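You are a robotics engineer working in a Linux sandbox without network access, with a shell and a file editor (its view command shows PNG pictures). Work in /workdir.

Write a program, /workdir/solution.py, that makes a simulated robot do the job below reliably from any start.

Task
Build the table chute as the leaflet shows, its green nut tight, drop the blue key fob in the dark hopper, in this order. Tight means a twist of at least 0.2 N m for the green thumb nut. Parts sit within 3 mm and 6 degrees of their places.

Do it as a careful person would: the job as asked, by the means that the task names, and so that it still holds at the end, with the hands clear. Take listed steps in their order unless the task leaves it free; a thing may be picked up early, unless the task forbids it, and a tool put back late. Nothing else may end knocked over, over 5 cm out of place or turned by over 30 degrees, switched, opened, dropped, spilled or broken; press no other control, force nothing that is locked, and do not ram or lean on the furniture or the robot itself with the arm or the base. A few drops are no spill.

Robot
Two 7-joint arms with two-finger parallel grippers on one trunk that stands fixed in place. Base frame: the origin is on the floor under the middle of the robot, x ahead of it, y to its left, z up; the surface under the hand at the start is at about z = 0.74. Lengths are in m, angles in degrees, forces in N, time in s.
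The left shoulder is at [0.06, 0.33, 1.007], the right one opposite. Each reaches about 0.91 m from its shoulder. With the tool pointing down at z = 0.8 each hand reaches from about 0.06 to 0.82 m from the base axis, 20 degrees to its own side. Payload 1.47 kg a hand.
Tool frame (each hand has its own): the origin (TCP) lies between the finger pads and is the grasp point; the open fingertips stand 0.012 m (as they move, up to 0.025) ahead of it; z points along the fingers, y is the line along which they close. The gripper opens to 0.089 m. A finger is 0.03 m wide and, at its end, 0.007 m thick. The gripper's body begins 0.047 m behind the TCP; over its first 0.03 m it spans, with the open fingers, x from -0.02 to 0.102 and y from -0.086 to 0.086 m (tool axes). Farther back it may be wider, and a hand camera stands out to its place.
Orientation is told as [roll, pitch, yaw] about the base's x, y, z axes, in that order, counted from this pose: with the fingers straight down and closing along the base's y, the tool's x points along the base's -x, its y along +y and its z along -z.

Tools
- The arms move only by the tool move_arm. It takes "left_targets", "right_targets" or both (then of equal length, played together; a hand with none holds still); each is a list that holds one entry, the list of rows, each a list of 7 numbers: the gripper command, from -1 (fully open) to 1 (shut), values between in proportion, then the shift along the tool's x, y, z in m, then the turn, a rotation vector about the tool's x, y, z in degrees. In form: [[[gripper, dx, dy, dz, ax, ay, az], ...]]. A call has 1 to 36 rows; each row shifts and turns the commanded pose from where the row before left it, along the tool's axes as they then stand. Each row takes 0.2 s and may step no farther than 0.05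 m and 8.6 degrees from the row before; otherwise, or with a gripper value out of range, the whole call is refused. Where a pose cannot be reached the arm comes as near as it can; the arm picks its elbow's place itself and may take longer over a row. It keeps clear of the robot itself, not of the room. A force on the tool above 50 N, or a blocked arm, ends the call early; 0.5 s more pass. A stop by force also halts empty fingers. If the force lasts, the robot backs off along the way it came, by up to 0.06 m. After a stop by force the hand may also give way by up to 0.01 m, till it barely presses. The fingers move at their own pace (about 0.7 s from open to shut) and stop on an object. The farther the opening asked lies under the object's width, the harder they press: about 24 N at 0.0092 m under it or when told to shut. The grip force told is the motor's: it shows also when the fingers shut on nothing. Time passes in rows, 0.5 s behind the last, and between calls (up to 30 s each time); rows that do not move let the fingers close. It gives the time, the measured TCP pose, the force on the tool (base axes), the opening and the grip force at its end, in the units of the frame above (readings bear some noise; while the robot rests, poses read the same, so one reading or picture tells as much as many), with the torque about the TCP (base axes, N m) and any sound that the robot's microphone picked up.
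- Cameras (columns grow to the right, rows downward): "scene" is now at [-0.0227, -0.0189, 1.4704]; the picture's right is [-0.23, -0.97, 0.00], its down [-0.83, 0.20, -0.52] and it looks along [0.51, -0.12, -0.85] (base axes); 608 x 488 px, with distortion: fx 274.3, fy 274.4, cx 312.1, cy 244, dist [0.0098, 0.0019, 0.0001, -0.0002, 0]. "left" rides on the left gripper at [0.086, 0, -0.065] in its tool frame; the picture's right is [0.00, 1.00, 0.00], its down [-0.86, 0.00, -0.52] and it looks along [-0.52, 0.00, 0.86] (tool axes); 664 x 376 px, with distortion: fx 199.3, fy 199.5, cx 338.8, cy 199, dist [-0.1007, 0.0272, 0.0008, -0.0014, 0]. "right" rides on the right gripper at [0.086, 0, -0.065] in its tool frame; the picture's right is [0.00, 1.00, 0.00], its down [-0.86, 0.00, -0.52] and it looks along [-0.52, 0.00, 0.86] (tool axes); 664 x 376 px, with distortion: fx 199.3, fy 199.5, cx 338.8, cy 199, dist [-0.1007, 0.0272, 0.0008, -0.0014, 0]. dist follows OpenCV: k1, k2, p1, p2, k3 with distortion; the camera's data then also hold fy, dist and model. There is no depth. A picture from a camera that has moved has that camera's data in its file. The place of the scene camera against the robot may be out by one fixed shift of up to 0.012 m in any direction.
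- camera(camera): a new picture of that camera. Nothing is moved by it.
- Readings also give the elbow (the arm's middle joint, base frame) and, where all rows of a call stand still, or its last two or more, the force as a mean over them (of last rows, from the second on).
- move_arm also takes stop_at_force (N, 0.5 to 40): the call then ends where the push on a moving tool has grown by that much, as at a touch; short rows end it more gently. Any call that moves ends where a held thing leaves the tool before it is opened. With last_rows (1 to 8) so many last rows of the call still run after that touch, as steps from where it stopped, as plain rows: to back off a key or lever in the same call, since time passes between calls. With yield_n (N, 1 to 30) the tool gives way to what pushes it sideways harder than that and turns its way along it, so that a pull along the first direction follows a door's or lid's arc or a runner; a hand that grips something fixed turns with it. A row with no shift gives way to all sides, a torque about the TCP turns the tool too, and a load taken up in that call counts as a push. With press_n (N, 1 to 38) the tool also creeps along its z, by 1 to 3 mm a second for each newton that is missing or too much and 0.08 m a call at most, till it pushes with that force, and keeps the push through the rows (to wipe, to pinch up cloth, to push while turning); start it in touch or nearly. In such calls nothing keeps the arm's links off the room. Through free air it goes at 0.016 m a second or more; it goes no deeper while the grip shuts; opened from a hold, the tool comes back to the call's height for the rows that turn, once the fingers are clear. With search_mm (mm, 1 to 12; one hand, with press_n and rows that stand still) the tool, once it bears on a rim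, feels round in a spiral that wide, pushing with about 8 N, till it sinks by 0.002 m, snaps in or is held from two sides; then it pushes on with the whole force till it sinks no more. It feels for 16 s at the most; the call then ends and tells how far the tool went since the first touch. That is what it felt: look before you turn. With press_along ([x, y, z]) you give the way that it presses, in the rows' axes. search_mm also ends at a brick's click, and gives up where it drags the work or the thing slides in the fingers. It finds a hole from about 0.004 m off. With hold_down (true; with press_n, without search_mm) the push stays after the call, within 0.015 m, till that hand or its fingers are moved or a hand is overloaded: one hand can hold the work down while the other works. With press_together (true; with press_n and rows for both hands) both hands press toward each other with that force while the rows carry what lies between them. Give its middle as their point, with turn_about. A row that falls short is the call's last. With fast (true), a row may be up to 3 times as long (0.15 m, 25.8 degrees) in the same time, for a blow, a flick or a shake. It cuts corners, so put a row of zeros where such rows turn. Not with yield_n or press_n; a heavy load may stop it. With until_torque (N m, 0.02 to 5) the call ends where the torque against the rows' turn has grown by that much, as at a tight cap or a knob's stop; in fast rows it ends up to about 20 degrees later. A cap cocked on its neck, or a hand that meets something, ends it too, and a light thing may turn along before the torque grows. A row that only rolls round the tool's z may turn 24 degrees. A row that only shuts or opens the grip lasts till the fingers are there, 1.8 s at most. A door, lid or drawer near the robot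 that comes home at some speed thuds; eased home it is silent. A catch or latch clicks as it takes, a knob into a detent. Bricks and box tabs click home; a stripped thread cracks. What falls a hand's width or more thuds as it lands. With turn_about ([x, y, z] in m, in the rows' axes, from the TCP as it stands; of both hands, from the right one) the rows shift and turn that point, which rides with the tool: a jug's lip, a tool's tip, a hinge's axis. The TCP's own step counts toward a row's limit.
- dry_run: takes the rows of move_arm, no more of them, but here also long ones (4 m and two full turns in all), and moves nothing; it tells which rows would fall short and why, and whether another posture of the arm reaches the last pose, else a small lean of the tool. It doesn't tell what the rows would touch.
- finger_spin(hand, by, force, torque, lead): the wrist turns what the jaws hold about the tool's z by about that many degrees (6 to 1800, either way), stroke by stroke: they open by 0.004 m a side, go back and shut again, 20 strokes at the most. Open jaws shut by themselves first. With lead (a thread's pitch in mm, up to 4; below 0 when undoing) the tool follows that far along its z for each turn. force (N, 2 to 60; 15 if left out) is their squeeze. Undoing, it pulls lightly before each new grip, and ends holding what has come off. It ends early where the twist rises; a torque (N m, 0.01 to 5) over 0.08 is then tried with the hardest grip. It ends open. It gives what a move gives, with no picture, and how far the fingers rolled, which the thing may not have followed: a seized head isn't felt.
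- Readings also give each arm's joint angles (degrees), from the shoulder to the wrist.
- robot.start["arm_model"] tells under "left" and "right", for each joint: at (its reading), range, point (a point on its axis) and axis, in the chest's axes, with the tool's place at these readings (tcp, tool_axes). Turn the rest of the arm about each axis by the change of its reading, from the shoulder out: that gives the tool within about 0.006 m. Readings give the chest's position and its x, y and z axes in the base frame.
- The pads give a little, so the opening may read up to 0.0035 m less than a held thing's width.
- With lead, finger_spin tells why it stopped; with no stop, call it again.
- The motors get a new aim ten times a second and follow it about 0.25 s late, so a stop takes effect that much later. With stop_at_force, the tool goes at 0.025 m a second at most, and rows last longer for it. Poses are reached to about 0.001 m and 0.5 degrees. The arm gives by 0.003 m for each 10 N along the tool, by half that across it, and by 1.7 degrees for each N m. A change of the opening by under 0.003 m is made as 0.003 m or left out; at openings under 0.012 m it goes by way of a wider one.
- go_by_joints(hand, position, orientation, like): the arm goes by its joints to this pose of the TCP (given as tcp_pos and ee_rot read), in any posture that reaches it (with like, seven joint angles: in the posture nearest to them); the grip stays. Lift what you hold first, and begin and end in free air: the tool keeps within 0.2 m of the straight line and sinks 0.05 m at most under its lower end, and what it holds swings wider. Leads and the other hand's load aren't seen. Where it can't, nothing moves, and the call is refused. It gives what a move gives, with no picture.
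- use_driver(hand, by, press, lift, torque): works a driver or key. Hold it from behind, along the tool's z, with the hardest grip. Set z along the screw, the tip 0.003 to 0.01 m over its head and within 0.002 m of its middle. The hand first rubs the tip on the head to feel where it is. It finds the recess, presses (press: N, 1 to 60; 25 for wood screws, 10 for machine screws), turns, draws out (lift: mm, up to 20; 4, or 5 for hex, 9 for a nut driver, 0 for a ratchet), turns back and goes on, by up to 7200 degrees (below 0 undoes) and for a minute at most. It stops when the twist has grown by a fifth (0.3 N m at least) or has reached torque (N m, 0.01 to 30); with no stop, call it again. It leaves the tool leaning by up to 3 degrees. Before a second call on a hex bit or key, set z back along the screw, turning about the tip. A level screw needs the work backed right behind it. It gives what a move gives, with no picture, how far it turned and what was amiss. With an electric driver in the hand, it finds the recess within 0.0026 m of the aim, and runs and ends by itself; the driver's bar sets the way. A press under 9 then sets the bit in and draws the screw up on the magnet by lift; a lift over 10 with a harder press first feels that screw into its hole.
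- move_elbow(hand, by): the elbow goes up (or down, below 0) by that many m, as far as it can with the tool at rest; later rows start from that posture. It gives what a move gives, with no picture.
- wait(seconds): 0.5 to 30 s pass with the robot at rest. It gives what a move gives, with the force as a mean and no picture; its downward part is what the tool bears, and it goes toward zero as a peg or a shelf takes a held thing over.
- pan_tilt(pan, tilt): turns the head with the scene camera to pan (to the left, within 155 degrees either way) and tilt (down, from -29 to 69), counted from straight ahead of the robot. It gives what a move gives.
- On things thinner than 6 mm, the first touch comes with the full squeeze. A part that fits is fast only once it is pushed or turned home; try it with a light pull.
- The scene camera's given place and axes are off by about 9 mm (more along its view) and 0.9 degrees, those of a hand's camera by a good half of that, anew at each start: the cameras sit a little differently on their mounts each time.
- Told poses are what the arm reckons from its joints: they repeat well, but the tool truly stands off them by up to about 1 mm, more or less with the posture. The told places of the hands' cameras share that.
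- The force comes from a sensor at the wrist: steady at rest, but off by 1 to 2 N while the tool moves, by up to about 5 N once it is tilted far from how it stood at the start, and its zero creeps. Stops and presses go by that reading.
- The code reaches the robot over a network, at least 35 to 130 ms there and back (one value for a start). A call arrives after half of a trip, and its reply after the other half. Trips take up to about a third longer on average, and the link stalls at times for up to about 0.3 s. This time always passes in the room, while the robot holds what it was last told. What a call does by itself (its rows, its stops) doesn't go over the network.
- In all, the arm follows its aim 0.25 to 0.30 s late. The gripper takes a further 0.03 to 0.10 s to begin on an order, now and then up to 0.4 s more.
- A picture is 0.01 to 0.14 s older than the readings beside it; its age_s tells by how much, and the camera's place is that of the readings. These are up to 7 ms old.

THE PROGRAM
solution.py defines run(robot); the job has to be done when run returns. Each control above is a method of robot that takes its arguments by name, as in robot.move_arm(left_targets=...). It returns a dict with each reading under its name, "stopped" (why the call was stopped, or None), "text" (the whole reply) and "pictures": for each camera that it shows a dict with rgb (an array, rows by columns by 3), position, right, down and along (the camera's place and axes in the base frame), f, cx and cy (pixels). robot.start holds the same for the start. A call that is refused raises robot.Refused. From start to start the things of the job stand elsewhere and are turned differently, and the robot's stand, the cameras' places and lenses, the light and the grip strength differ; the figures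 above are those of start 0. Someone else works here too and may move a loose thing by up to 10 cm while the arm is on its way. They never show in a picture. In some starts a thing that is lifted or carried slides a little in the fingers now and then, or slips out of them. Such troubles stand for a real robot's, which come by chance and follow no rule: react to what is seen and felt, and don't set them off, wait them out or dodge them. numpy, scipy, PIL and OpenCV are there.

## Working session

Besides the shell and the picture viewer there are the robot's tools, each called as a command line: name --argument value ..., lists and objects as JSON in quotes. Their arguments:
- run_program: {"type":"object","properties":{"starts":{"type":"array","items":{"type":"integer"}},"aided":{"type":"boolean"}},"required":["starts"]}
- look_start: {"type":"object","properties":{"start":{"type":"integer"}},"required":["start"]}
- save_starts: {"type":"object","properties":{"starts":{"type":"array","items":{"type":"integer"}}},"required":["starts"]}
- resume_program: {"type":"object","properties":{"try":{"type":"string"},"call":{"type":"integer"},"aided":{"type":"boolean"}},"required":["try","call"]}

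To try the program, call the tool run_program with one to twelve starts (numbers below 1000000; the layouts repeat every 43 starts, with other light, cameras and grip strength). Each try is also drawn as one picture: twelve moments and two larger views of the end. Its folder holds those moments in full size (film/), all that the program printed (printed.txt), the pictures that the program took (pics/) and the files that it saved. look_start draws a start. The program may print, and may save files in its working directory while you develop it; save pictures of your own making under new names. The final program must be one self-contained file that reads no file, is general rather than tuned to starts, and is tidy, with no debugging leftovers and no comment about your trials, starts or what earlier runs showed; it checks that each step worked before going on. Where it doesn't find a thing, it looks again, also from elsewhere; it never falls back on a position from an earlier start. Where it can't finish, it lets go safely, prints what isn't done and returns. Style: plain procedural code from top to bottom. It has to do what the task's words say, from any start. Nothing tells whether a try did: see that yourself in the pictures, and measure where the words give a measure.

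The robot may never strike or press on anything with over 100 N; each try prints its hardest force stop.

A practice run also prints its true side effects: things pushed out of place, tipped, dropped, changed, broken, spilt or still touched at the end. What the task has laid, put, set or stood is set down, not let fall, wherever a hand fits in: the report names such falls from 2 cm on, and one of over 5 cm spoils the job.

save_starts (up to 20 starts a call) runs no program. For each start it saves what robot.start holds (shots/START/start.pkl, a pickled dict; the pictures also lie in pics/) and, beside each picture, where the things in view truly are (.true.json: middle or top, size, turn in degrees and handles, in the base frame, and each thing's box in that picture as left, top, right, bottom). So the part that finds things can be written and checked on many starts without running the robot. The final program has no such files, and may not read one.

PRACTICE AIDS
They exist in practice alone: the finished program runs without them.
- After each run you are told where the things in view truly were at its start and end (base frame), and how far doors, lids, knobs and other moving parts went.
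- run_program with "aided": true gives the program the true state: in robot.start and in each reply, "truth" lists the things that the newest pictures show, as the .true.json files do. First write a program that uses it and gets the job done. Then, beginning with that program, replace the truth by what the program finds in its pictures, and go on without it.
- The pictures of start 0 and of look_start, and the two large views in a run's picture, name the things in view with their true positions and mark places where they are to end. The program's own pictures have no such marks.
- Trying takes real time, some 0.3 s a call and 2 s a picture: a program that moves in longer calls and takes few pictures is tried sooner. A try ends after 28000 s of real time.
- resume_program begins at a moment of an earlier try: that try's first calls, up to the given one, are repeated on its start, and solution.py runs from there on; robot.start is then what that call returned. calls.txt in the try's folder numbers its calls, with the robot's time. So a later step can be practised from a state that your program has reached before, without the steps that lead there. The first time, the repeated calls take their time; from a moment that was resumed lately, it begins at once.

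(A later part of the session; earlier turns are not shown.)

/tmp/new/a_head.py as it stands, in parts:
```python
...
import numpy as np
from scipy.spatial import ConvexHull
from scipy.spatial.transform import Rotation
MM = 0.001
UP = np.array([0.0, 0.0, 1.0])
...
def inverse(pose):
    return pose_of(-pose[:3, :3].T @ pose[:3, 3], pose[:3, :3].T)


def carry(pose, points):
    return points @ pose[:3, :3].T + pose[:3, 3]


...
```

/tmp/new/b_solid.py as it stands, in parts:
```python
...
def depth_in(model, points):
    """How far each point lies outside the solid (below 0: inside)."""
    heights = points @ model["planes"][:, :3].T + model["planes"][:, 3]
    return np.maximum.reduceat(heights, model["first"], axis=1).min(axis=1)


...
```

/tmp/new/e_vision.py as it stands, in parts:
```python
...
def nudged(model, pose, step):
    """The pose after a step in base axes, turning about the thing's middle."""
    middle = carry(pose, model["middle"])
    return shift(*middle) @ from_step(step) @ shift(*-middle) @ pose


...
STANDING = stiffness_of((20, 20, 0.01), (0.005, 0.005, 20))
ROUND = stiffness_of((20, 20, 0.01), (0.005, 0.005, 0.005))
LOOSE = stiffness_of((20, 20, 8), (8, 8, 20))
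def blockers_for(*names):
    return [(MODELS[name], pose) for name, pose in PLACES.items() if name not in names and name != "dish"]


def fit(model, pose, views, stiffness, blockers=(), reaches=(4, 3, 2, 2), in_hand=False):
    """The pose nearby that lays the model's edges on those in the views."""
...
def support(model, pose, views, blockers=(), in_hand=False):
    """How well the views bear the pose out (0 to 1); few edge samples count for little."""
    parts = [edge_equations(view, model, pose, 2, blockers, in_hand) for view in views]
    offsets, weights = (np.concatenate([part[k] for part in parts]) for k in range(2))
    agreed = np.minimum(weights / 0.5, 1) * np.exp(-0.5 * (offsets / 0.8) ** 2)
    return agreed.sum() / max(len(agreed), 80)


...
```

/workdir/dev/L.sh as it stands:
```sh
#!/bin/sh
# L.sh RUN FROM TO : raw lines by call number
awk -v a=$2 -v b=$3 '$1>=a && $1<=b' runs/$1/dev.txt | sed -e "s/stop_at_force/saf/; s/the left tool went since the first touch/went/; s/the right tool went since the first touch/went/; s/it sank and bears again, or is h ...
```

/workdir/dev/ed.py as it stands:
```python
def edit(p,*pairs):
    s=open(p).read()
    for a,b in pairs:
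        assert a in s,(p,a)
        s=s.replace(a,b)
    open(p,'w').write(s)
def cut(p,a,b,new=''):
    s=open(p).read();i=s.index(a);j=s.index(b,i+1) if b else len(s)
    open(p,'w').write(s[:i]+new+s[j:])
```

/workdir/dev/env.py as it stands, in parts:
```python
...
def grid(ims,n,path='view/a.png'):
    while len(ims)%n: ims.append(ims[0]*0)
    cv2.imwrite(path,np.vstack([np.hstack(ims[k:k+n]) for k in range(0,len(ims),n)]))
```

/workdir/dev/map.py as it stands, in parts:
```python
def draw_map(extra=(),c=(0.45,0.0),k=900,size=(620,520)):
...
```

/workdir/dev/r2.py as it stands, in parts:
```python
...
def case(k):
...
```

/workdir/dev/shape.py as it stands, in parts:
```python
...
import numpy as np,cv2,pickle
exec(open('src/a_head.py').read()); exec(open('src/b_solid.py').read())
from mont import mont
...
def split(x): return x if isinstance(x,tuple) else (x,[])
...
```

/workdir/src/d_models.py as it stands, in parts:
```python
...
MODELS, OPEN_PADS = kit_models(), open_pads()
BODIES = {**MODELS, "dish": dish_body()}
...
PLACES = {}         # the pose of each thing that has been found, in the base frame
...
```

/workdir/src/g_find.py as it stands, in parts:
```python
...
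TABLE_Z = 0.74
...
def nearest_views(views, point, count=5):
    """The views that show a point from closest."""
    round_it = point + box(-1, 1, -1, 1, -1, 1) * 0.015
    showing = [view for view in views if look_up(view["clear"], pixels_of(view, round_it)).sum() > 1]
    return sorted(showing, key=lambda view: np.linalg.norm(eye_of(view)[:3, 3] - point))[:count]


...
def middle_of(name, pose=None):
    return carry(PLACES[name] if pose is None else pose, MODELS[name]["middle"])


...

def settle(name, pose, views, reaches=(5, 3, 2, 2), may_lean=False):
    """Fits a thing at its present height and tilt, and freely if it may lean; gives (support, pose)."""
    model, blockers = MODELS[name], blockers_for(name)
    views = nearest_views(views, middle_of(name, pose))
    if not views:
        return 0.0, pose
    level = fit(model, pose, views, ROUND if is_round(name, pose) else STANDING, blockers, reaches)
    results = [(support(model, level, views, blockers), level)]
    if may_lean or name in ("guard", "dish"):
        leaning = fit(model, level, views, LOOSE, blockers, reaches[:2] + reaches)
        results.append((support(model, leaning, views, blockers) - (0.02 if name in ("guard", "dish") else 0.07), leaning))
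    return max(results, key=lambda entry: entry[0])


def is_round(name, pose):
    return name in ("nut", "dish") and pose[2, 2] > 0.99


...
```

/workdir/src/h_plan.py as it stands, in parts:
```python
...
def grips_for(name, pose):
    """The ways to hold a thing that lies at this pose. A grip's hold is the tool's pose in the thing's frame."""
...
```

```bash
cd /workdir && cat dev/r2.py dev/map.py dev/t12.py; nproc; ls dev data | head -100
```

```text
"r2.py FROM TO [names] : the planner on things fallen at random"
exec(open("dev/env.py").read());exec(open('dev/map.py').read())
WEIGHTS={'pillar':[0,1],'section':[3,1,1,1,1],'hopper':[5,1,1,1],'nut':[3,1],'guard':[1,1,0],'sign':[0,1],'fob':[0,1]}
def case(k):
    rng=np.random.default_rng(k);n=ORDER[k%11];s=int(rng.integers(43));true_scene(s);BUILT[:]=ORDER[:k%11];NUDGED.clear();FAILED.clear();BUSY['hand']='left'
    for b in BUILT: PLACES[b]=homes_of(b)[0]
    a,b=middle_of(n),middle_of(n,homes_of(n)[0]);w=np.array(WEIGHTS[n.split()[-1]],float)
    for _ in range(500):
        j=rng.choice(len(w),p=w/w.sum());spot=a+(b-a)*rng.uniform(0,0.8)+rng.normal(0,0.035,3)
        P=set_at(n,turn('z',rng.uniform(0,360))@STANCES[n][j],ground_under(spot))
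        if room_for(MODELS[n],raised(P,0.001),[n,'table'])>0 and carry(inverse(PLACES['plate']),spot)[0]>-0.21: break
    PLACES[n]=P;return s,n,j
def one(k):
    s,n,j=case(k);o='%d s%d %s st%d at %s:'%(k,s,n,j,(carry(inverse(PLACES['plate']),middle_of(n))*1000).round().astype(int));t=time.time();bad=False
    for i in range(5):
        m=next_move(n)
        if m=='dish':
            NUDGED.append(1);PLACES['dish']=shift(*NUDGE*unit((middle_of('dish')-middle_of(n))*(1,1,0)))@PLACES['dish'];o+=' dish |';continue
        if m is None: o+=' NONE';break
        o+=' %s%s c%.0f w%.0f %.0f/%.0f |'%('' if m['name']==n else m['name']+' ',m['hand'][0],m['cost'],m['width'],tilt_of(PLACES[m['name']]@m['hold']),tilt_of(m['goal']@m['hold']))
        PLACES[m['name']]=m['goal'];BUSY['hand']=m['hand']
        if m['home']: break
    else: o+=' LOOP'
    return o+' t%.0f'%(time.time()-t)
if 'r2' in sys.argv[0]: pmap(one,list(map(int,sys.argv[1].split(','))) if len(sys.argv)==2 else [k for k in range(int(sys.argv[1]),int(sys.argv[2])) if len(sys.argv)<4 or any(w in ORDER[k%11] for w in sys.argv[3:])])
def draw_map(extra=(),c=(0.45,0.0),k=900,size=(620,520)):
    "top view, x up, y left"
    im=np.full((size[1],size[0],3),235,np.uint8)
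    f=lambda p:np.c_[size[0]/2-(p[:,1]-c[1])*k,size[1]/2-(p[:,0]-c[0])*k]
    items=[(BODIES[n],p,(120,120,120) if n not in ORDER else (0,130,0) if n in BUILT else (200,0,0),n) for n,p in PLACES.items()]+[(m,p,(0,0,255),'') for m,p in extra]
    for m,p,col,n in items:
        for piece in np.split(carry(p,m['corners']),m['cuts']):
            cv2.polylines(im,[cv2.convexHull((f(piece)*8).astype(np.int32))],True,col,1,cv2.LINE_AA,3)
        if n in ORDER and n not in BUILT: cv2.putText(im,n[:3]+n.split()[-1][0],tuple(f(middle_of(n,p)[None])[0].astype(int).tolist()),0,.4,(0,0,0),1)
    return im
"t12.py RUN NAME CALL... : the close search on these logged looks"
exec(open('dev/env.py').read())
S=shots(sys.argv[1]);name=sys.argv[2];cs=list(map(int,sys.argv[3:]))
if len(cs)==1: cs=[c for c in sorted(S) if c>=cs[0]][:4]
V=[restore(S[c]) for c in cs];restore(S[cs[0]])
tr=[t for c in cs for t in S[c]['truth'] or [] if t['name']==TN[name] and 'centre' in t][:1]
near=middle_of(name) if name in PLACES and not os.environ.get('TRUE') else np.array(tr[0]['centre'])
print('near',near,tr);t=time.time()
for f in ('sightings','leaning_sightings'):
    def g(*a,_f=globals()[f],_n=f):
        t=time.time();r=_f(*a);r2=sorted(r,key=lambda e:-e[0])[:3]
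        print(_n,'%.0fs'%(time.time()-t),' | '.join('%.2f %s %s'%(b,middle_of(name,p),p[2,:3].round(2)) for b,p in r2));return r
    globals()[f]=g
ok=find_again(name,V,near);print(ok,time.time()-t)
ims=[]
for v in V:
    c=np.array(tr[0]['centre']) if tr else near
    ims.append(overlay(v,[(MODELS[name],PLACES[name],blockers_for(name))] if ok else [],float(os.environ.get('Z',2.5)),pixels_of(v,c[None])[0],(300,260)))
if ok: print(middle_of(name),PLACES[name][:3,:3].T)
grid(ims,4)
2
data:
ba_010_start0.pkl
ba_010_start1.pkl
ba_010_start2.pkl
ba_010_start3.pkl
ba_011_start10.pkl
ba_011_start15.pkl
ba_011_start2.pkl
ba_011_start5.pkl
ba_011_start6.pkl
ba_011_start8.pkl
cal_0.pkl
cal_010_start0.pkl
cal_010_start1.pkl
cal_010_start2.pkl
cal_010_start3.pkl
cal_011_start10.pkl
cal_011_start15.pkl
cal_011_start2.pkl
cal_011_start5.pkl
cal_011_start6.pkl
cal_011_start8.pkl
cal_11.pkl
cal_14.pkl
cal_17.pkl
cal_22.pkl
cal_23.pkl
cal_30.pkl
cal_32.pkl
cal_38.pkl
cal_4.pkl
cal_7.pkl
cal_9.pkl
heldlooks.pkl
pl_0.pkl
pl_1.pkl
pl_10.pkl
pl_11.pkl
pl_12.pkl
pl_13.pkl
pl_14.pkl
pl_15.pkl
pl_16.pkl
pl_17.pkl
pl_18.pkl
pl_19.pkl
pl_2.pkl
pl_20.pkl
pl_21.pkl
pl_22.pkl
pl_23.pkl
pl_24.pkl
pl_25.pkl
pl_26.pkl
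pl_27.pkl
pl_28.pkl
pl_29.pkl
pl_3.pkl
pl_30.pkl
pl_31.pkl
pl_32.pkl
pl_33.pkl
pl_34.pkl
pl_35.pkl
pl_36.pkl
pl_37.pkl
pl_38.pkl
pl_39.pkl
pl_4.pkl
pl_40.pkl
pl_41.pkl
pl_42.pkl
pl_5.pkl
pl_6.pkl
pl_7.pkl
pl_8.pkl
pl_9.pkl
survey_0.pkl
survey_11.pkl
survey_14.pkl
survey_17.pkl
survey_22.pkl
survey_23.pkl
survey_30.pkl
survey_32.pkl
survey_38.pkl
survey_4.pkl
survey_7.pkl
survey_9.pkl

dev:
L.sh
P2.pkl
P3.pkl
P4.pkl
ba.py
c1.py
c2.py
c3.py
c4.py
```

```bash
cd /workdir && cat > dev/r3.py <<'E'
exec(open("dev/r2.py").read().replace("'r2' in","'zz' in"))
ims=[]
for k in map(int,sys.argv[1].split(',')):
    s,n,j=case(k);P=PLACES[n];c=middle_of(n)
    im=draw_map([(MODELS[n],P)],c[:2],800,(300,280));cv2.putText(im,'%d %s st%d x%.2f y%.2f g%d'%(k,n,j,c[0],c[1],len(grips_for(n,P))),(2,12),0,.42,(0,0,0),1);ims.append(im)
grid(ims,4)
E
python3 dev/r3.py 4,7,17,21,28,32,33,38,53,61,62,64,75,76,83,84
```

```text
(no output)
```

View /workdir/view/a.png

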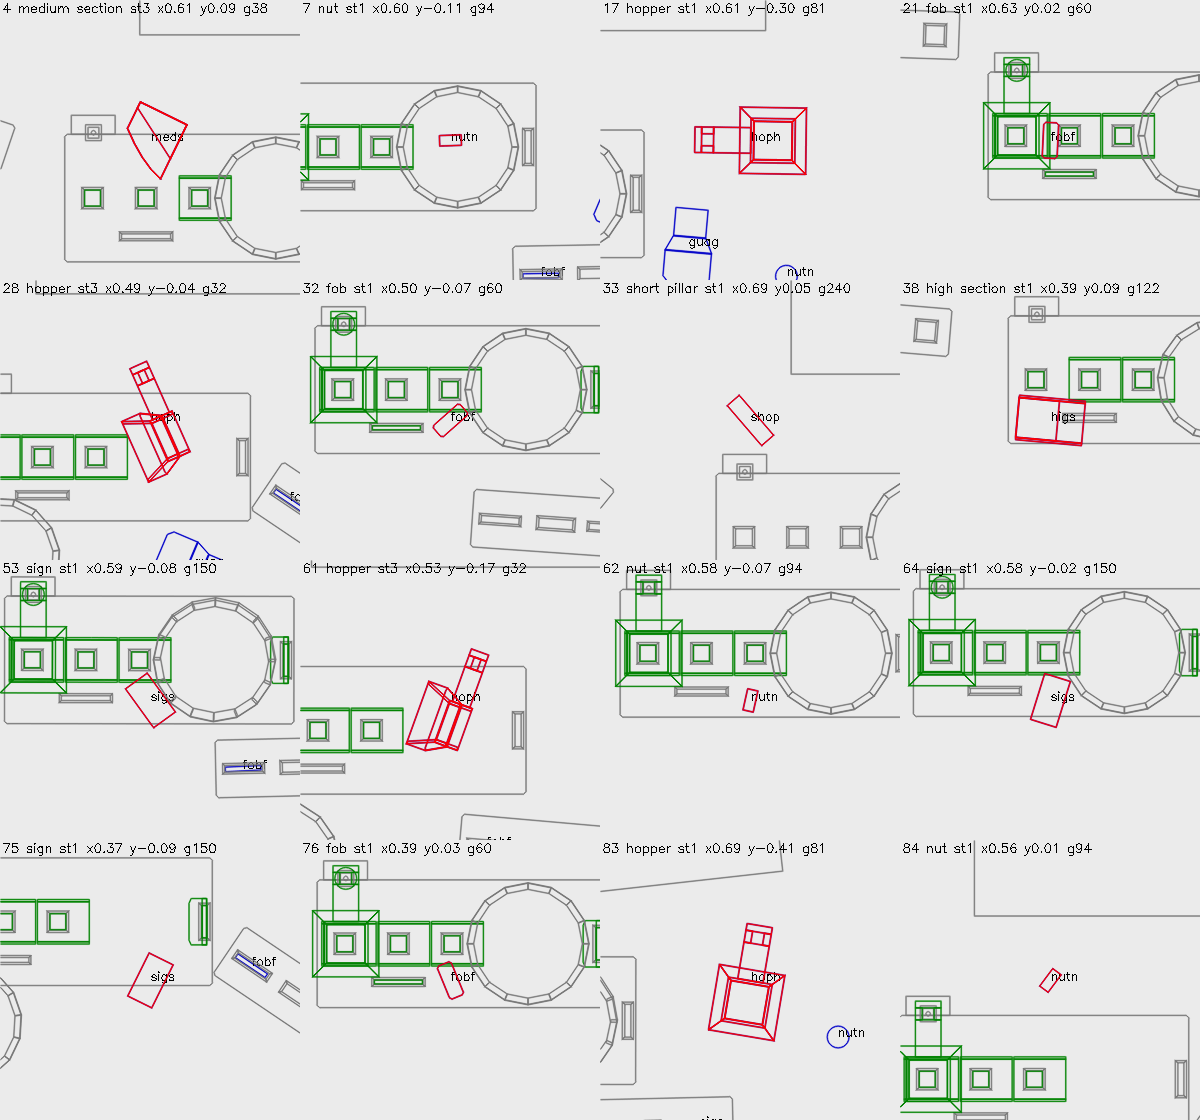

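```bash
cd /workdir && dev/L.sh 018_start14 718 750 200; echo; dev/L.sh 018_start14 805 816 200
```

```text
 718 1461.5 .look right 
 718 1461.5 = follow True fob[ 0.4 -1.1 -0. -0. -0. 1.5] sup 0.75 
 718 1461.5 = follow True print board[-0.2 -1.8 -0. -0. -0. -0.1] sup 0.67 
 718 1461.5 = find_again True cpu2
 718 1461.5 = search_near True true [ 417. -213. 745.] tilt 99 err [-0.1 0.3 -2.6] tilt 90 cpu3
 718 1461.5 = search_for True cpu3
 718 1461.5 = in_the_way None cpu3
 718 1461.5 = next_move <sign left c11.5 w60 tilt 60/30 cam -22/180 open 80/80> cpu13
 718 1461.5 take <sign left c11.5 w60 tilt 60/30 cam -22/180 open 80/80>
 719 1461.5 gj r dt16.4 dq44 off1 [ 270.1 -550.8 1130.4] F [-1.5 1.3 -0.7] w88.9 
 719 1477.9 = park True 
 720 1477.9 mv l 1 [ 270.5 549.7 1130.1] F [-0.5 -0.2 0.3] w79.4 
 721 1479.2 mv l 4 [ 271. 548.8 1250.1] F [-0.5 -0.4 0.1] w79.4 
 722 1481.6 gj l dt4.1 dq129 off7 [ 337.9 -180.4 924.6] F [-5.9 -4.5 -0.8] w79.4 
 723 1485.7 mv l 3 [ 338.6 -180.2 844.6] F [-6.1 -4.8 -0.4] w79.4 
 724 1486.9 mv l 2 {saf: 6} [ 339. -180.9 805. ] F [-6. -4.4 -0.4] w79.4 
 725 1489.4 .look left 
 725 1489.4 = follow True sign[ 0.9 1.7 -0. 0. -0. -0.1] sup 0.62 
 726 1489.4 mv l 3 {saf: 5} [ 371.6 -191.9 785.5] F [-6.1 -4.4 -0.7] w79.4 
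 727 1492.0 .look left 
 727 1492.0 = follow True sign[-0.1 0.3 0. -0. -0. -0.4] sup 0.80 
 728 1492.0 mv l 3 {saf: 5} [ 403.8 -204.7 765.2] F [-5.9 -4.5 -0.5] w79.4 
 729 1494.5 mv l 1 [ 403.7 -204.7 765.3] F [-5.9 -4.5 -0.5] w60.0 
 730 1496.3 mv l 2 {saf: 15} [ 403.7 -204.5 804.8] F [-6. -4.7 -0.9] w60.0 
 731 1498.7 mv l 1 [ 403.6 -204.6 804.7] F [-6.1 -4.7 -0.9] w60.0 
 731 1499.6 = take held cpu1
 731 1499.6 put <sign left c11.5 w60 tilt 30/30 cam -90/180 open 80/80>
 732 1499.6 mv l 2 [ 404. -204.5 844.7] F [-6. -4.7 -0.5] w60.0 
 733 1500.9 !REFUSED go_by_joints it found no way there; nothing moved
 734 1500.9 gj l dt3.6 dq137 off1 [517.3 -49.7 925.3] F [-3.9 -3.9 0.5] w60.0 
 735 1504.5 #SLID green sign [ 0.6 -2.3 0.2] gravity [0.5 0. 0.9] tilt 101 10
 735 1504.5 gj l dt3.5 dq137 off1 [549.6 97. 998.5] F [-2.6 -2.6 0.6] w60.0 
 736 1508.0 mv l 5 [569.1 96.8 843.6] F [-2.7 -2.6 0.2] w60.0 
 737 1509.7 mv l 2 {saf: 6} [569. 97.5 803.4] F [-2.8 -2.9 0.5] w60.0 
 738 1512.1 mv l 1 [569. 97.5 803.6] F [-2.7 -3. 0.4] w60.0 
 739 1513.0 .look left held err [2.7 1.5 0. ] yaw 89.0 tilt 10
 739 1513.0 = has_slid False held[ 0.9 0.3 -0. 0. 0. -0. ] 
 739 1513.0 = plate_offset [ 0.8 1.9 -0. ] y-0 
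 740 1513.0 mv l 2 {saf: 4} [570.7 98.2 798.2] F [-2.7 -2.8 0.2] w60.0 
 741 1514.3 mv l 9 {saf: 4} [571.4 98.5 791.8] F [-2.4 -2.4 0.9] w60.0 row 5: touch 
 742 1515.9 mv l 5 {press_n: 7} [571.5 98.1 791.6] F [-3.2 -1.5 6.5] w60.0 
 743 1517.5 mv l 5 {press_n: 12, search_mm: 4} [565.6 96.9 780.6] F [-3.2 -2.7 1.1] w60.0 row 5: sank {went: [-0.0062, -0.0013, -0.0109]}
 744 1525.3 mv l 5 {press_n: 14} [566.6 96.3 779.9] F [-8.3 -0.6 13.1] w60.0 
 744 1526.9 = feel_home True seated-aim [-3.8 -2.2 -0.5] seated-global [-3. -0.3 -0.5] 
 745 1526.9 mv l 2 [565.5 97.3 780.9] F [-2.9 -2.9 0.5] w60.0 
 746 1528.0 #MOVED green sign [0.584, 0.096, 0.765] 89.0 -> [0.549, 0.096, 0.747] 90.0 72
 746 1528.0 mv l 1 [565.7 96.5 780.8] F [-3.3 -2.9 0.5] w80.2 
 747 1529.0 mv l 3 {saf: 8} [526.6 97.6 850.6] F [-3. -2.8 0.4] w80.2 
 748 1533.0 .look left 
 748 1533.0 = sits_home False sup 0.06 
 749 1533.0 mv l 1 [526.6 97.6 850.6] F [-3. -2.8 0.6] w88.9 
 750 1534.2 mv l 2 [527. 98.2 891.6] F [-3. -2.8 0.4] w88.9 

 805 1637.7 mv l 2 {saf: 15} [534.3 -71.2 806.3] F [-5.4 -4.7 0. ] w44.5 
 806 1640.1 mv l 1 [534.3 -71.1 806.1] F [-5.5 -4.8 0.1] w44.5 
 806 1641.0 = take held 
 806 1641.0 put <fob left c22.6 w45 tilt 30/60 cam -90/-135 open 65/65> TABLE [443.1 248.4 742.8]
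 807 1641.0 mv l 1 [534.3 -71.1 806.2] F [-5.3 -4.8 0. ] w44.5 
 808 1641.9 mv l 2 {saf: 10} [534.7 -70.9 821.2] F [-5.5 -4.5 0. ] w44.5 
 809 1643.3 .look left held err [ 0.4 -0.6 0.6] yaw -96.0 tilt 0
 809 1643.3 = has_slid False held[-0.7 -0.2 -0. -0. -0. 0. ] 
 809 1643.3 = goal_for_held <fob left c7.1 w45 tilt 30/60 cam -90/-135 open 65/65> TABLE [443.1 248.4 742.8] 
 810 1643.3 mv l 1 [534.7 -70.9 821.1] F [-5.5 -4.7 -0.1] w44.5 
 811 1644.4 mv l 2 {saf: 10} [534.7 -70.8 836.6] F [-5.4 -4.5 0.1] w44.5 
 812 1645.8 .look left held err [ 0. -0.2 -0.5] yaw -96.0 tilt 0
 812 1645.8 = has_slid False held[-0.4 -0.1 -0. -0. -0. 0. ] 
 812 1645.8 = goal_for_held <fob left c10.0 w45 tilt 30/60 cam -90/-135 open 65/65> TABLE [443.1 248.4 742.8] 
 813 1645.8 mv l 1 [534.8 -70.9 836.4] F [-5.4 -4.6 0.1] w44.5 
 814 1647.0 mv l 2 {saf: 10} [534.7 -70.9 851.9] F [-5.3 -4.6 0.1] w44.5 
 815 1648.4 .look left held err [-0.1 -0.2 -0.6] yaw -96.0 tilt 0
 815 1648.4 = has_slid False held[ 0.5 -0.2 -0. -0. -0. 0. ] 
 815 1648.4 = goal_for_held <fob left c4.2 w45 tilt 30/60 cam -90/90 open 65/65> TABLE [449.6 104.3 742.8] 
 816 1648.4 #SLID blue key fob [ 0.5 0.7 -3.2] gravity [-0.4 -0.5 0.7] tilt 0 44
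 816 1648.4 gj l dt3.7 dq75 off0 [ 419.4 -68.4 1293.3] F [-4.4 -3. -0.1] w44.1 
```

```bash
cd /workdir && dev/L.sh 018_start2 592 608 170; echo; dev/L.sh 018_start11 222 238 200; echo; dev/L.sh 018_start2 338 349 170;echo; dev/L.sh 018_start14 119 127 170
```

```text
 592 1219.3 mv r 2 [313.9 1.9 770.3] F [ 1. -1.1 -0.2] w58.0 
 593 1220.3 mv r 1 [313.9 1.9 770.3] F [ 0.8 -0.9 0. ] w78.0 
 594 1221.3 mv r 3 {saf: 8} [323.5 -8.5 848.7] F [ 0.8 -0.8 0.3] w78.0 
 594 1225.3 = put again 
 594 1225.3 = next_move <guard right c6.5 w58 tilt 50/40 cam -45/90 open 78/78> cpu2
 594 1225.3 take <guard right c6.5 w58 tilt 50/40 cam -45/90 open 78/78>
 595 1225.3 mv r 1 [323.4 -8.4 848.6] F [ 1. -0.9 0.1] w78.0 
 596 1228.4 !REFUSED go_by_joints it found no way there; nothing moved
 597 1228.4 gj r dt1.8 dq36 off0 [255.4 4.9 825.8] F [ 0.7 -0.7 0.1] w78.0 
 598 1230.2 !REFUSED go_by_joints it found no way there; nothing moved
 599 1230.2 gj r dt1.2 dq18 off1 [255.4 19. 835.3] F [ 0.7 -0.8 -0.2] w78.0 
 600 1231.4 !REFUSED go_by_joints it found no way there; nothing moved
 601 1231.4 gj r dt1.0 dq9 off1 [259.6 33.9 845.3] F [ 0.9 -1.2 -0.1] w78.0 
 602 1232.4 !REFUSED go_by_joints it found no way there; nothing moved
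 602 1232.4 = take again 
 602 1232.4 = next_move <guard right c9.5 w58 tilt 50/40 cam -45/90 open 78/78> cpu3
 602 1232.4 take <guard right c9.5 w58 tilt 50/40 cam -45/90 open 78/78>
 603 1232.4 mv r 1 [259.5 33.9 845.3] F [ 0.6 -0.8 0.4] w78.0 
 604 1236.5 !REFUSED go_by_joints it found no way there; nothing moved
 605 1236.5 !REFUSED go_by_joints it found no way there; nothing moved
 606 1236.5 !REFUSED go_by_joints it found no way there; nothing moved
 607 1236.5 !REFUSED go_by_joints it found no way there; nothing moved
 607 1236.5 = take again 
 607 1236.5 = in_the_way None cpu2
 607 1236.5 = next_move <guard right c12.4 w58 tilt 0/0 cam 135/90 open 78/78> TABLE [299.8 -59.5 742.8] cpu18
 607 1236.5 take <guard right c12.4 w58 tilt 0/0 cam 135/90 open 78/78> TABLE [299.8 -59.5 742.8]
 608 1236.5 mv r 1 [259.5 33.9 845.3] F [ 0.4 -0.6 0.1] w78.0 

 222 541.1 mv l 5 {press_n: 12, search_mm: 10} [492.5 112.5 864.4] F [-0.7 0.4 8.3] w19.9 {went: [0.001, -0.0054, -0.0014]}
 222 557.9 = feel_home False seated-aim [ 1.1 -6. 18.4] seated-global [ 1.8 -6.3 18.4] 
 223 557.9 mv l 2 {saf: 15} [491.5 112.6 877.3] F [ 0.5 0.4 -1.2] w19.9 
 223 559.4 = goal_for_held <medium pillar left c1.3 w20 tilt 110/20 cam 0/-45 open 40/40> TABLE [351. -60.6 749.9] 
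 224 559.4 mv l 1 [491.5 112.6 877.1] F [ 0.6 0.3 -1.2] w19.9 
 225 560.6 #SLID medium pillar [ 0.9 0.6 -2.1] gravity [-0.9 -0. 0.3] tilt 177 174
 225 560.6 mv l 2 {saf: 10} [491.4 111.9 893.4] F [ 0.3 0.2 -0.9] w19.9 
 226 562.1 .look left held err [ 0.8 -4.2 -0.8] yaw -2.0 tilt 174
 226 562.1 = has_slid True held[-2.2 0.3 -5.4 -0. -5.6 -0. ] 
 226 562.1 = goal_for_held <medium pillar left c1.3 w20 tilt 104/14 cam 0/-0 open 40/40> TABLE [380.9 -4.5 749.9] 
 227 562.1 mv l 1 [491.4 112. 893.3] F [ 0.4 0.3 -1.2] w19.9 
 228 563.6 mv l 2 {saf: 10} [491.3 112.1 910.1] F [ 0.5 0.5 -0.9] w19.9 
 229 565.1 .look left held err [ 0.5 1.3 -0.5] yaw -2.0 tilt 174
 229 565.1 = has_slid False held[ 0.3 -0.1 0. -0. 0. 0. ] 
 229 565.1 = goal_for_held <medium pillar left c1.3 w20 tilt 104/14 cam 0/-45 open 40/40> TABLE [351. -60.6 749.9] 
 230 565.1 mv l 1 [491.3 112.1 910. ] F [ 0.3 0.4 -1. ] w19.9 
 231 566.5 mv l 2 {saf: 10} [491.1 111.9 927.1] F [ 0.3 0.4 -0.9] w19.9 
 232 568.0 .look left held err [ 0.3 1.4 -0.3] yaw -2.0 tilt 173
 232 568.0 = has_slid False held[ 0.1 0.1 -0. -0. 0. -0. ] 
 232 568.0 = goal_for_held <medium pillar left c1.3 w20 tilt 104/14 cam 0/-135 open 40/40> TABLE [609. 18.9 749.9] 
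 233 568.0 mv l 1 [491. 111.9 926.9] F [ 0.2 0.5 -1. ] w19.9 
 234 569.4 mv l 2 {saf: 10} [490.6 111.2 943.6] F [ 0.2 0.4 -1. ] w19.9 
 235 570.9 .look left held err [-0.4 1. 0.2] yaw -2.0 tilt 173
 235 570.9 = has_slid False held[-0.1 0. -0. -0. -0. -0. ] 
 235 570.9 = goal_for_held <medium pillar left c1.3 w20 tilt 104/14 cam 0/-90 open 40/40> TABLE [314.9 -75.5 749.9] 
 236 570.9 mv l 2 [465. 123.3 973.5] F [ 0.4 0.4 -1.1] w19.9 
 237 572.7 gj l dt4.1 dq151 off1 [315.2 -70.5 869.8] F [ 0.6 0.3 -0.8] w19.9 
 238 576.8 mv l 2 [315.1 -69.1 830. ] F [ 0.2 0.6 -0.6] w19.9 

 338 666.5 gj r dt32.5 dq79 off1 [ 269. -550. 1130.3] F [ 0.5 -0.1 0.3] w88.8 
 338 699.0 = park True 
 339 699.0 mv l 1 [ 269.7 549.6 1129.7] F [ 0.9 -0.4 0.3] w88.4 
 340 701.2 gj l dt2.9 dq97 off3 [ 346.3 -72.1 1095.3] F [ 0.6 -0.4 0.9] w88.4 
 341 704.1 mv l 6 [363.1 -94.9 906.4] F [ 0.7 -0.9 0.5] w88.4 
 342 705.9 mv l 2 {saf: 6} [363.1 -95.2 867.3] F [ 0.6 -0.3 1.1] w88.4 
 343 708.3 .look left 
 343 708.3 = follow True high section[1.7 0.9 0. 0. 0. 0. ] sup 0.65 
 344 708.3 mv l 3 {saf: 5} [366.2 -73.5 833.4] F [ 0.7 -0.5 0.7] w88.4 
 345 710.8 .look left 
 345 710.8 = follow True high section[-0.4 -0.1 0. 0. -0. 0.1] sup 0.50 
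 346 710.8 mv l 3 {saf: 5} [367.3 -53.7 798.6] F [ 0.6 -0.3 0.5] w88.4 
 347 713.3 mv l 1 [367.6 -53.5 798.7] F [ 0.6 -0.1 0.5] w68.0 
 348 715.0 mv l 2 {saf: 15} [367.5 -54.1 838.5] F [ 0.5 -0.3 0.6] w48.4 row 2: the held thing left the tool 
 349 717.5 mv l 1 [367.5 -54.1 838.4] F [ 0.5 -0.3 0.6] w0.0 
 349 718.3 = take lost 
 349 718.3 search_for high section

 119 261.9 mv l 2 [739.9 375.6 888.7] F [-3.3 -1.4 -0.6] w39.5 
 120 262.9 mv l 2 {saf: 6} [740. 376.1 848.7] F [-2.9 -1.3 -0.6] w39.5 
 121 265.4 .look left 
 121 265.4 = follow True medium pillar[ 0.2 1.4 -0. -0. -0. -0.2] sup 0.65 
 122 265.4 mv l 3 {saf: 5} [752.2 364.9 813.3] F [-3.4 -1.3 -0.7] w39.5 
 123 267.9 .look left 
 123 267.9 = follow True medium pillar[-0.2 0.1 -0. 0. 0. -0.2] sup 0.66 
 124 267.9 mv l 3 {saf: 5} [764. 352.7 776.9] F [-3.1 -1.2 -0.4] w39.5 
 125 270.5 mv l 1 [763.9 352.7 777.3] F [-3. -1.2 0. ] w20.1 
 126 271.5 mv l 2 {saf: 15} [763.9 352.1 814.8] F [-3.2 -1.2 -0.7] w0.0 row 1: the held thing left the tool 
 127 273.5 mv l 1 [763.9 352.1 814.6] F [-2.9 -1.2 -0.6] w0.0 
 127 274.4 = take lost 
 127 274.4 search_for medium pillar
```

```bash
cd /workdir && grep -n "\.look" runs/018_start14/dev.txt | awk '{print $2}' | tr '\n' ' ' | tail -c 300; echo; python3 dev/t12.py 018_start14 sign 711; cp view/a.png view/b.png; python3 dev/t12.py 018_start14 sign 764; python3 - <<'E'
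import cv2,numpy as np
cv2.imwrite('view/a.png',np.vstack([cv2.imread('view/b.png'),cv2.imread('view/a.png')]))
E
N=70 python3 dev/sum.py 018_start5 170 | tail -12
```

```text
399 401 404 406 415 422 426 428 437 439 441 443 446 448 458 471 473 482 491 495 497 506 508 510 512 515 517 527 539 541 551 655 659 661 670 672 674 676 679 681 691 698 701 703 712 714 716 718 725 727 739 748 753 755 758 760 763 765 769 771 774 776 787 789 792 794 800 802 809 812 815 821 830 832 842 
near [ 0.452 -0.213  0.763] [{'name': 'green sign', 'centre': [0.417, -0.213, 0.745], 'size': [0.06, 0.005, 0.034], 'yaw': -113.0, 'tilt': 99, 'foot_top_z': [0.737, 0.752]}]
sightings 1s 0.33 [ 0.4   -0.185  0.757] [0. 0. 1.] | 0.32 [ 0.4   -0.185  0.757] [-0. -0.  1.] | 0.32 [ 0.4   -0.185  0.757] [-0. -0.  1.]
sightings 1s 0.76 [ 0.417 -0.213  0.742] [ 0. -1. -0.] | 0.76 [ 0.417 -0.213  0.742] [-0. -1.  0.] | 0.76 [ 0.417 -0.213  0.742] [-0. -1.  0.]
True 1.9015560150146484
[ 0.417 -0.213  0.742] [[ 0.38   0.925 -0.   ]
 [-0.    -0.    -1.   ]
 [-0.925  0.38   0.   ]]
near [0.592 0.097 0.765] [{'name': 'green sign', 'centre': [0.549, 0.096, 0.747], 'size': [0.06, 0.005, 0.034], 'yaw': 90.0, 'tilt': 72, 'foot_top_z': [0.74, 0.755]}]
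sightings 1s 0.37 [0.543 0.093 0.757] [0. 0. 1.] | 0.36 [0.543 0.093 0.757] [-0. -0.  1.] | 0.35 [0.543 0.089 0.757] [-0. -0.  1.]
sightings 1s 0.86 [0.55  0.098 0.742] [-0. -1.  0.] | 0.86 [0.55  0.098 0.742] [ 0. -1. -0.] | 0.86 [0.55  0.098 0.742] [ 0. -1. -0.]
True 1.3034698963165283
[0.55  0.098 0.742] [[-0.001 -1.     0.   ]
 [-0.    -0.    -1.   ]
 [ 1.    -0.001 -0.   ]]
  480 = search_near True true [ 393. -525. 745.] tilt 81 err [-2.3 -1.2 -1.7] tilt 83 cpu9
  499 #MOVED orange dish guard [0.54, -0.247, 0.793] -180.0 -> [0.54, -0.247, 0.796] -180.0 2
  500 #MOVED orange dish guard [0.54, -0.247, 0.796] -180.0 -> [0.54, -0.244, 0.793] -180.0 2
  509 #MOVED clear dish [0.406, 0.005, 0.769] 67.0 -> [0.369, 0.006, 0.764] 65.0 0
  512 = follow False sup 0.39
  512 = nudge_dish None
  534 = search_near True true [ 330. -283. 747.] tilt 92 err [-0.3 -2.2 -0.6] tilt 90 cpu2
  534 = next_move None cpu2
  534 #FAILED sign
  554 = search_near True true [ 395. -173. 748.] tilt 166 err [-1.7 -2.4 -5.2] tilt 90 cpu6
  554 = next_move None cpu2
  554 #FAILED fob
```

View /workdir/view/a.png

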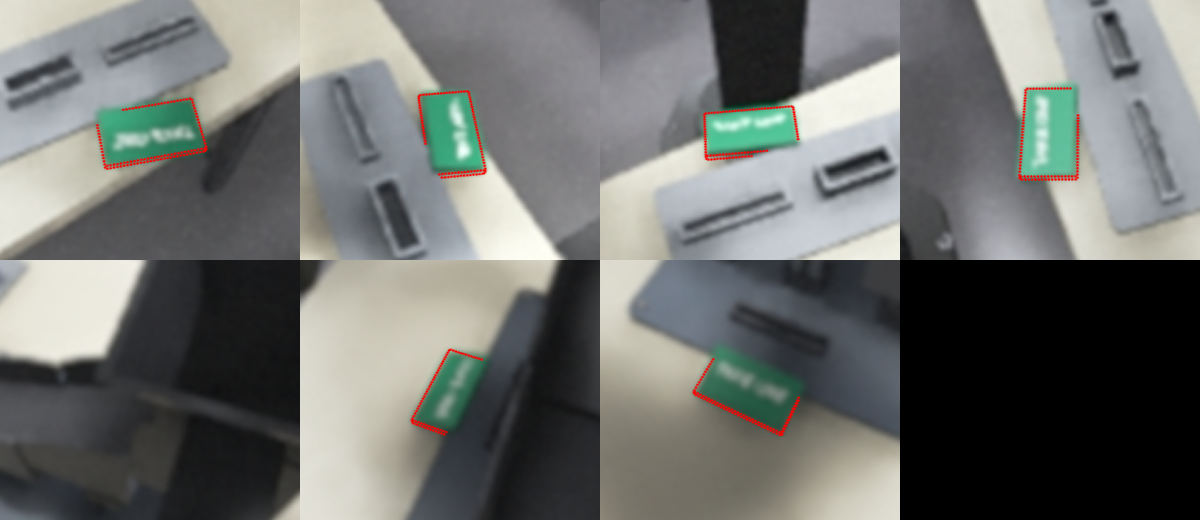

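```bash
cd /workdir && python3 - <<'E'
import sys;sys.path.insert(0,'dev')
from ed import *
edit('src/a_head.py',("from scipy.spatial import ConvexHull","from scipy.optimize import linprog\nfrom scipy.spatial import ConvexHull"))
cut('src/g_find.py','def settle(','def is_round','''def propped_up(name, pose):
    """The pose, raised and tipped till the thing lies on the low things that it overlaps; None if it overlaps none."""
    points, heights = carry(pose, MODELS[name]["points"]), TABLE_Z + np.arange(1.5, 25) * MM
    columns = (points[:, None] * (1, 1, 0) + heights[:, None] * UP).reshape(-1, 3)
    inside = np.zeros(len(columns), bool)
    for other, place in PLACES.items():
        body, local = BODIES[other], carry(inverse(place), columns)
        close = (np.abs(local - body["middle"]) < body["half"]).all(axis=1) & (other != name)
        inside[close] |= depth_in(body, local[close]) < -1.2 * MM
    clearance = points[:, 2] - np.where(inside.reshape(len(points), -1), heights + 1.5 * MM, TABLE_Z).max(axis=1)
    if clearance.min() > -2 * MM:
        return None
    x, y, _ = (points - middle_of(name, pose)).T
    step = linprog((1, 0, 0), -np.c_[np.ones(len(x)), y, -x], clearance, bounds=[(None, None)] + [(-0.5, 0.5)] * 2).x
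    return nudged(MODELS[name], pose, np.r_[0, 0, step, 0])


def settle(name, pose, views, reaches=(5, 3, 2, 2), may_lean=False):
    """Fits a thing at its present height and tilt, and freely if it may lean; gives (support, pose)."""
    model, blockers = MODELS[name], blockers_for(name)
    views = nearest_views(views, middle_of(name, pose))
    if not views:
        return 0.0, pose
    level = fit(model, pose, views, ROUND if is_round(name, pose) else STANDING, blockers, reaches)
    results = [(support(model, level, views, blockers), level)]
    if may_lean or name in ("guard", "dish"):
        propped = propped_up(name, level) if may_lean else None
        doubt = -0.2 if propped is not None else 0.02 if name in ("guard", "dish") else 0.07
        leaning = fit(model, level if propped is None else propped, views, LOOSE, blockers, reaches[:2] + reaches)
        results = [(results[0][0] + min(doubt, 0), level), (support(model, leaning, views, blockers) - max(doubt, 0), leaning)]
    return max(results, key=lambda entry: entry[0])


''')
E
grep -n "\.look" runs/018_start5/dev.txt | awk '{print $2}' | tr '\n' ' ' | tail -c 100; echo
for a in "018_start14 sign 711" "018_start14 sign 762" "018_start5 sign 527" "018_start5 fob 547"; do python3 dev/t12.py $a | grep -v "^ \["; cp view/a.png view/b$((++i)).png; done; python3 - <<'E'
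import cv2,numpy as np
cv2.imwrite('view/a.png',np.vstack([cv2.imread('view/b%d.png'%i) for i in (1,2,3,4)]))
E
```

```text
458 460 463 465 474 476 478 480 483 485 495 502 512 517 519 528 530 532 534 537 539 548 550 552 554 
near [ 0.452 -0.213  0.763] [{'name': 'green sign', 'centre': [0.417, -0.213, 0.745], 'size': [0.06, 0.005, 0.034], 'yaw': -113.0, 'tilt': 99, 'foot_top_z': [0.737, 0.752]}]
sightings 1s 0.33 [ 0.4   -0.185  0.757] [0. 0. 1.] | 0.32 [ 0.4   -0.185  0.757] [-0. -0.  1.] | 0.32 [ 0.4   -0.185  0.757] [-0. -0.  1.]
sightings 1s 0.82 [ 0.417 -0.213  0.744] [-0.03 -1.    0.06] | 0.82 [ 0.417 -0.213  0.744] [ 0.03 -1.   -0.06] | 0.82 [ 0.417 -0.213  0.744] [ 0.03 -1.   -0.06]
True 1.9815304279327393
[ 0.417 -0.213  0.744] [[ 0.393  0.919  0.029]
near [0.592 0.097 0.765] [{'name': 'green sign', 'centre': [0.549, 0.096, 0.747], 'size': [0.06, 0.005, 0.034], 'yaw': 90.0, 'tilt': 72, 'foot_top_z': [0.74, 0.755]}]
sightings 1s 0.47 [0.556 0.085 0.765] [-0.09  0.37  0.92] | 0.46 [0.556 0.085 0.765] [ 0.09 -0.37  0.93] | 0.46 [0.556 0.085 0.765] [ 0.09 -0.37  0.93]
sightings 1s 0.82 [0.549 0.097 0.749] [ 0.02 -0.89  0.46] | 0.82 [0.549 0.097 0.749] [-0.02 -0.89 -0.46] | 0.82 [0.549 0.097 0.749] [-0.02 -0.89 -0.46]
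True 1.8782224655151367
[0.549 0.097 0.749] [[-0.007 -1.     0.019]
near [ 0.318 -0.312  0.757] [{'name': 'green sign', 'centre': [0.33, -0.283, 0.747], 'size': [0.06, 0.005, 0.034], 'yaw': 22.0, 'tilt': 92, 'foot_top_z': [0.739, 0.755]}]
sightings 1s 0.32 [ 0.328 -0.285  0.763] [ 0. -0.  1.] | 0.32 [ 0.328 -0.285  0.763] [-0.  0.  1.] | 0.31 [ 0.329 -0.288  0.769] [-0.04  0.1   0.99]
sightings 1s 0.84 [ 0.33  -0.285  0.746] [-0.12 -0.99  0.01] | 0.84 [ 0.33  -0.285  0.746] [ 0.12 -0.99 -0.01] | 0.84 [ 0.33  -0.285  0.746] [ 0.12 -0.99 -0.01]
True 2.1590075492858887
[ 0.33  -0.285  0.746] [[ 0.923  0.366  0.12 ]
near [ 0.419 -0.209  0.749] [{'name': 'blue key fob', 'centre': [0.395, -0.173, 0.748], 'size': [0.044, 0.019, 0.006], 'yaw': -142.0, 'tilt': 166, 'foot_top_z': [0.74, 0.757]}]
True 0.39093708992004395
[ 0.365 -0.214  0.744] [[ 0.153 -0.988 -0.006]
```

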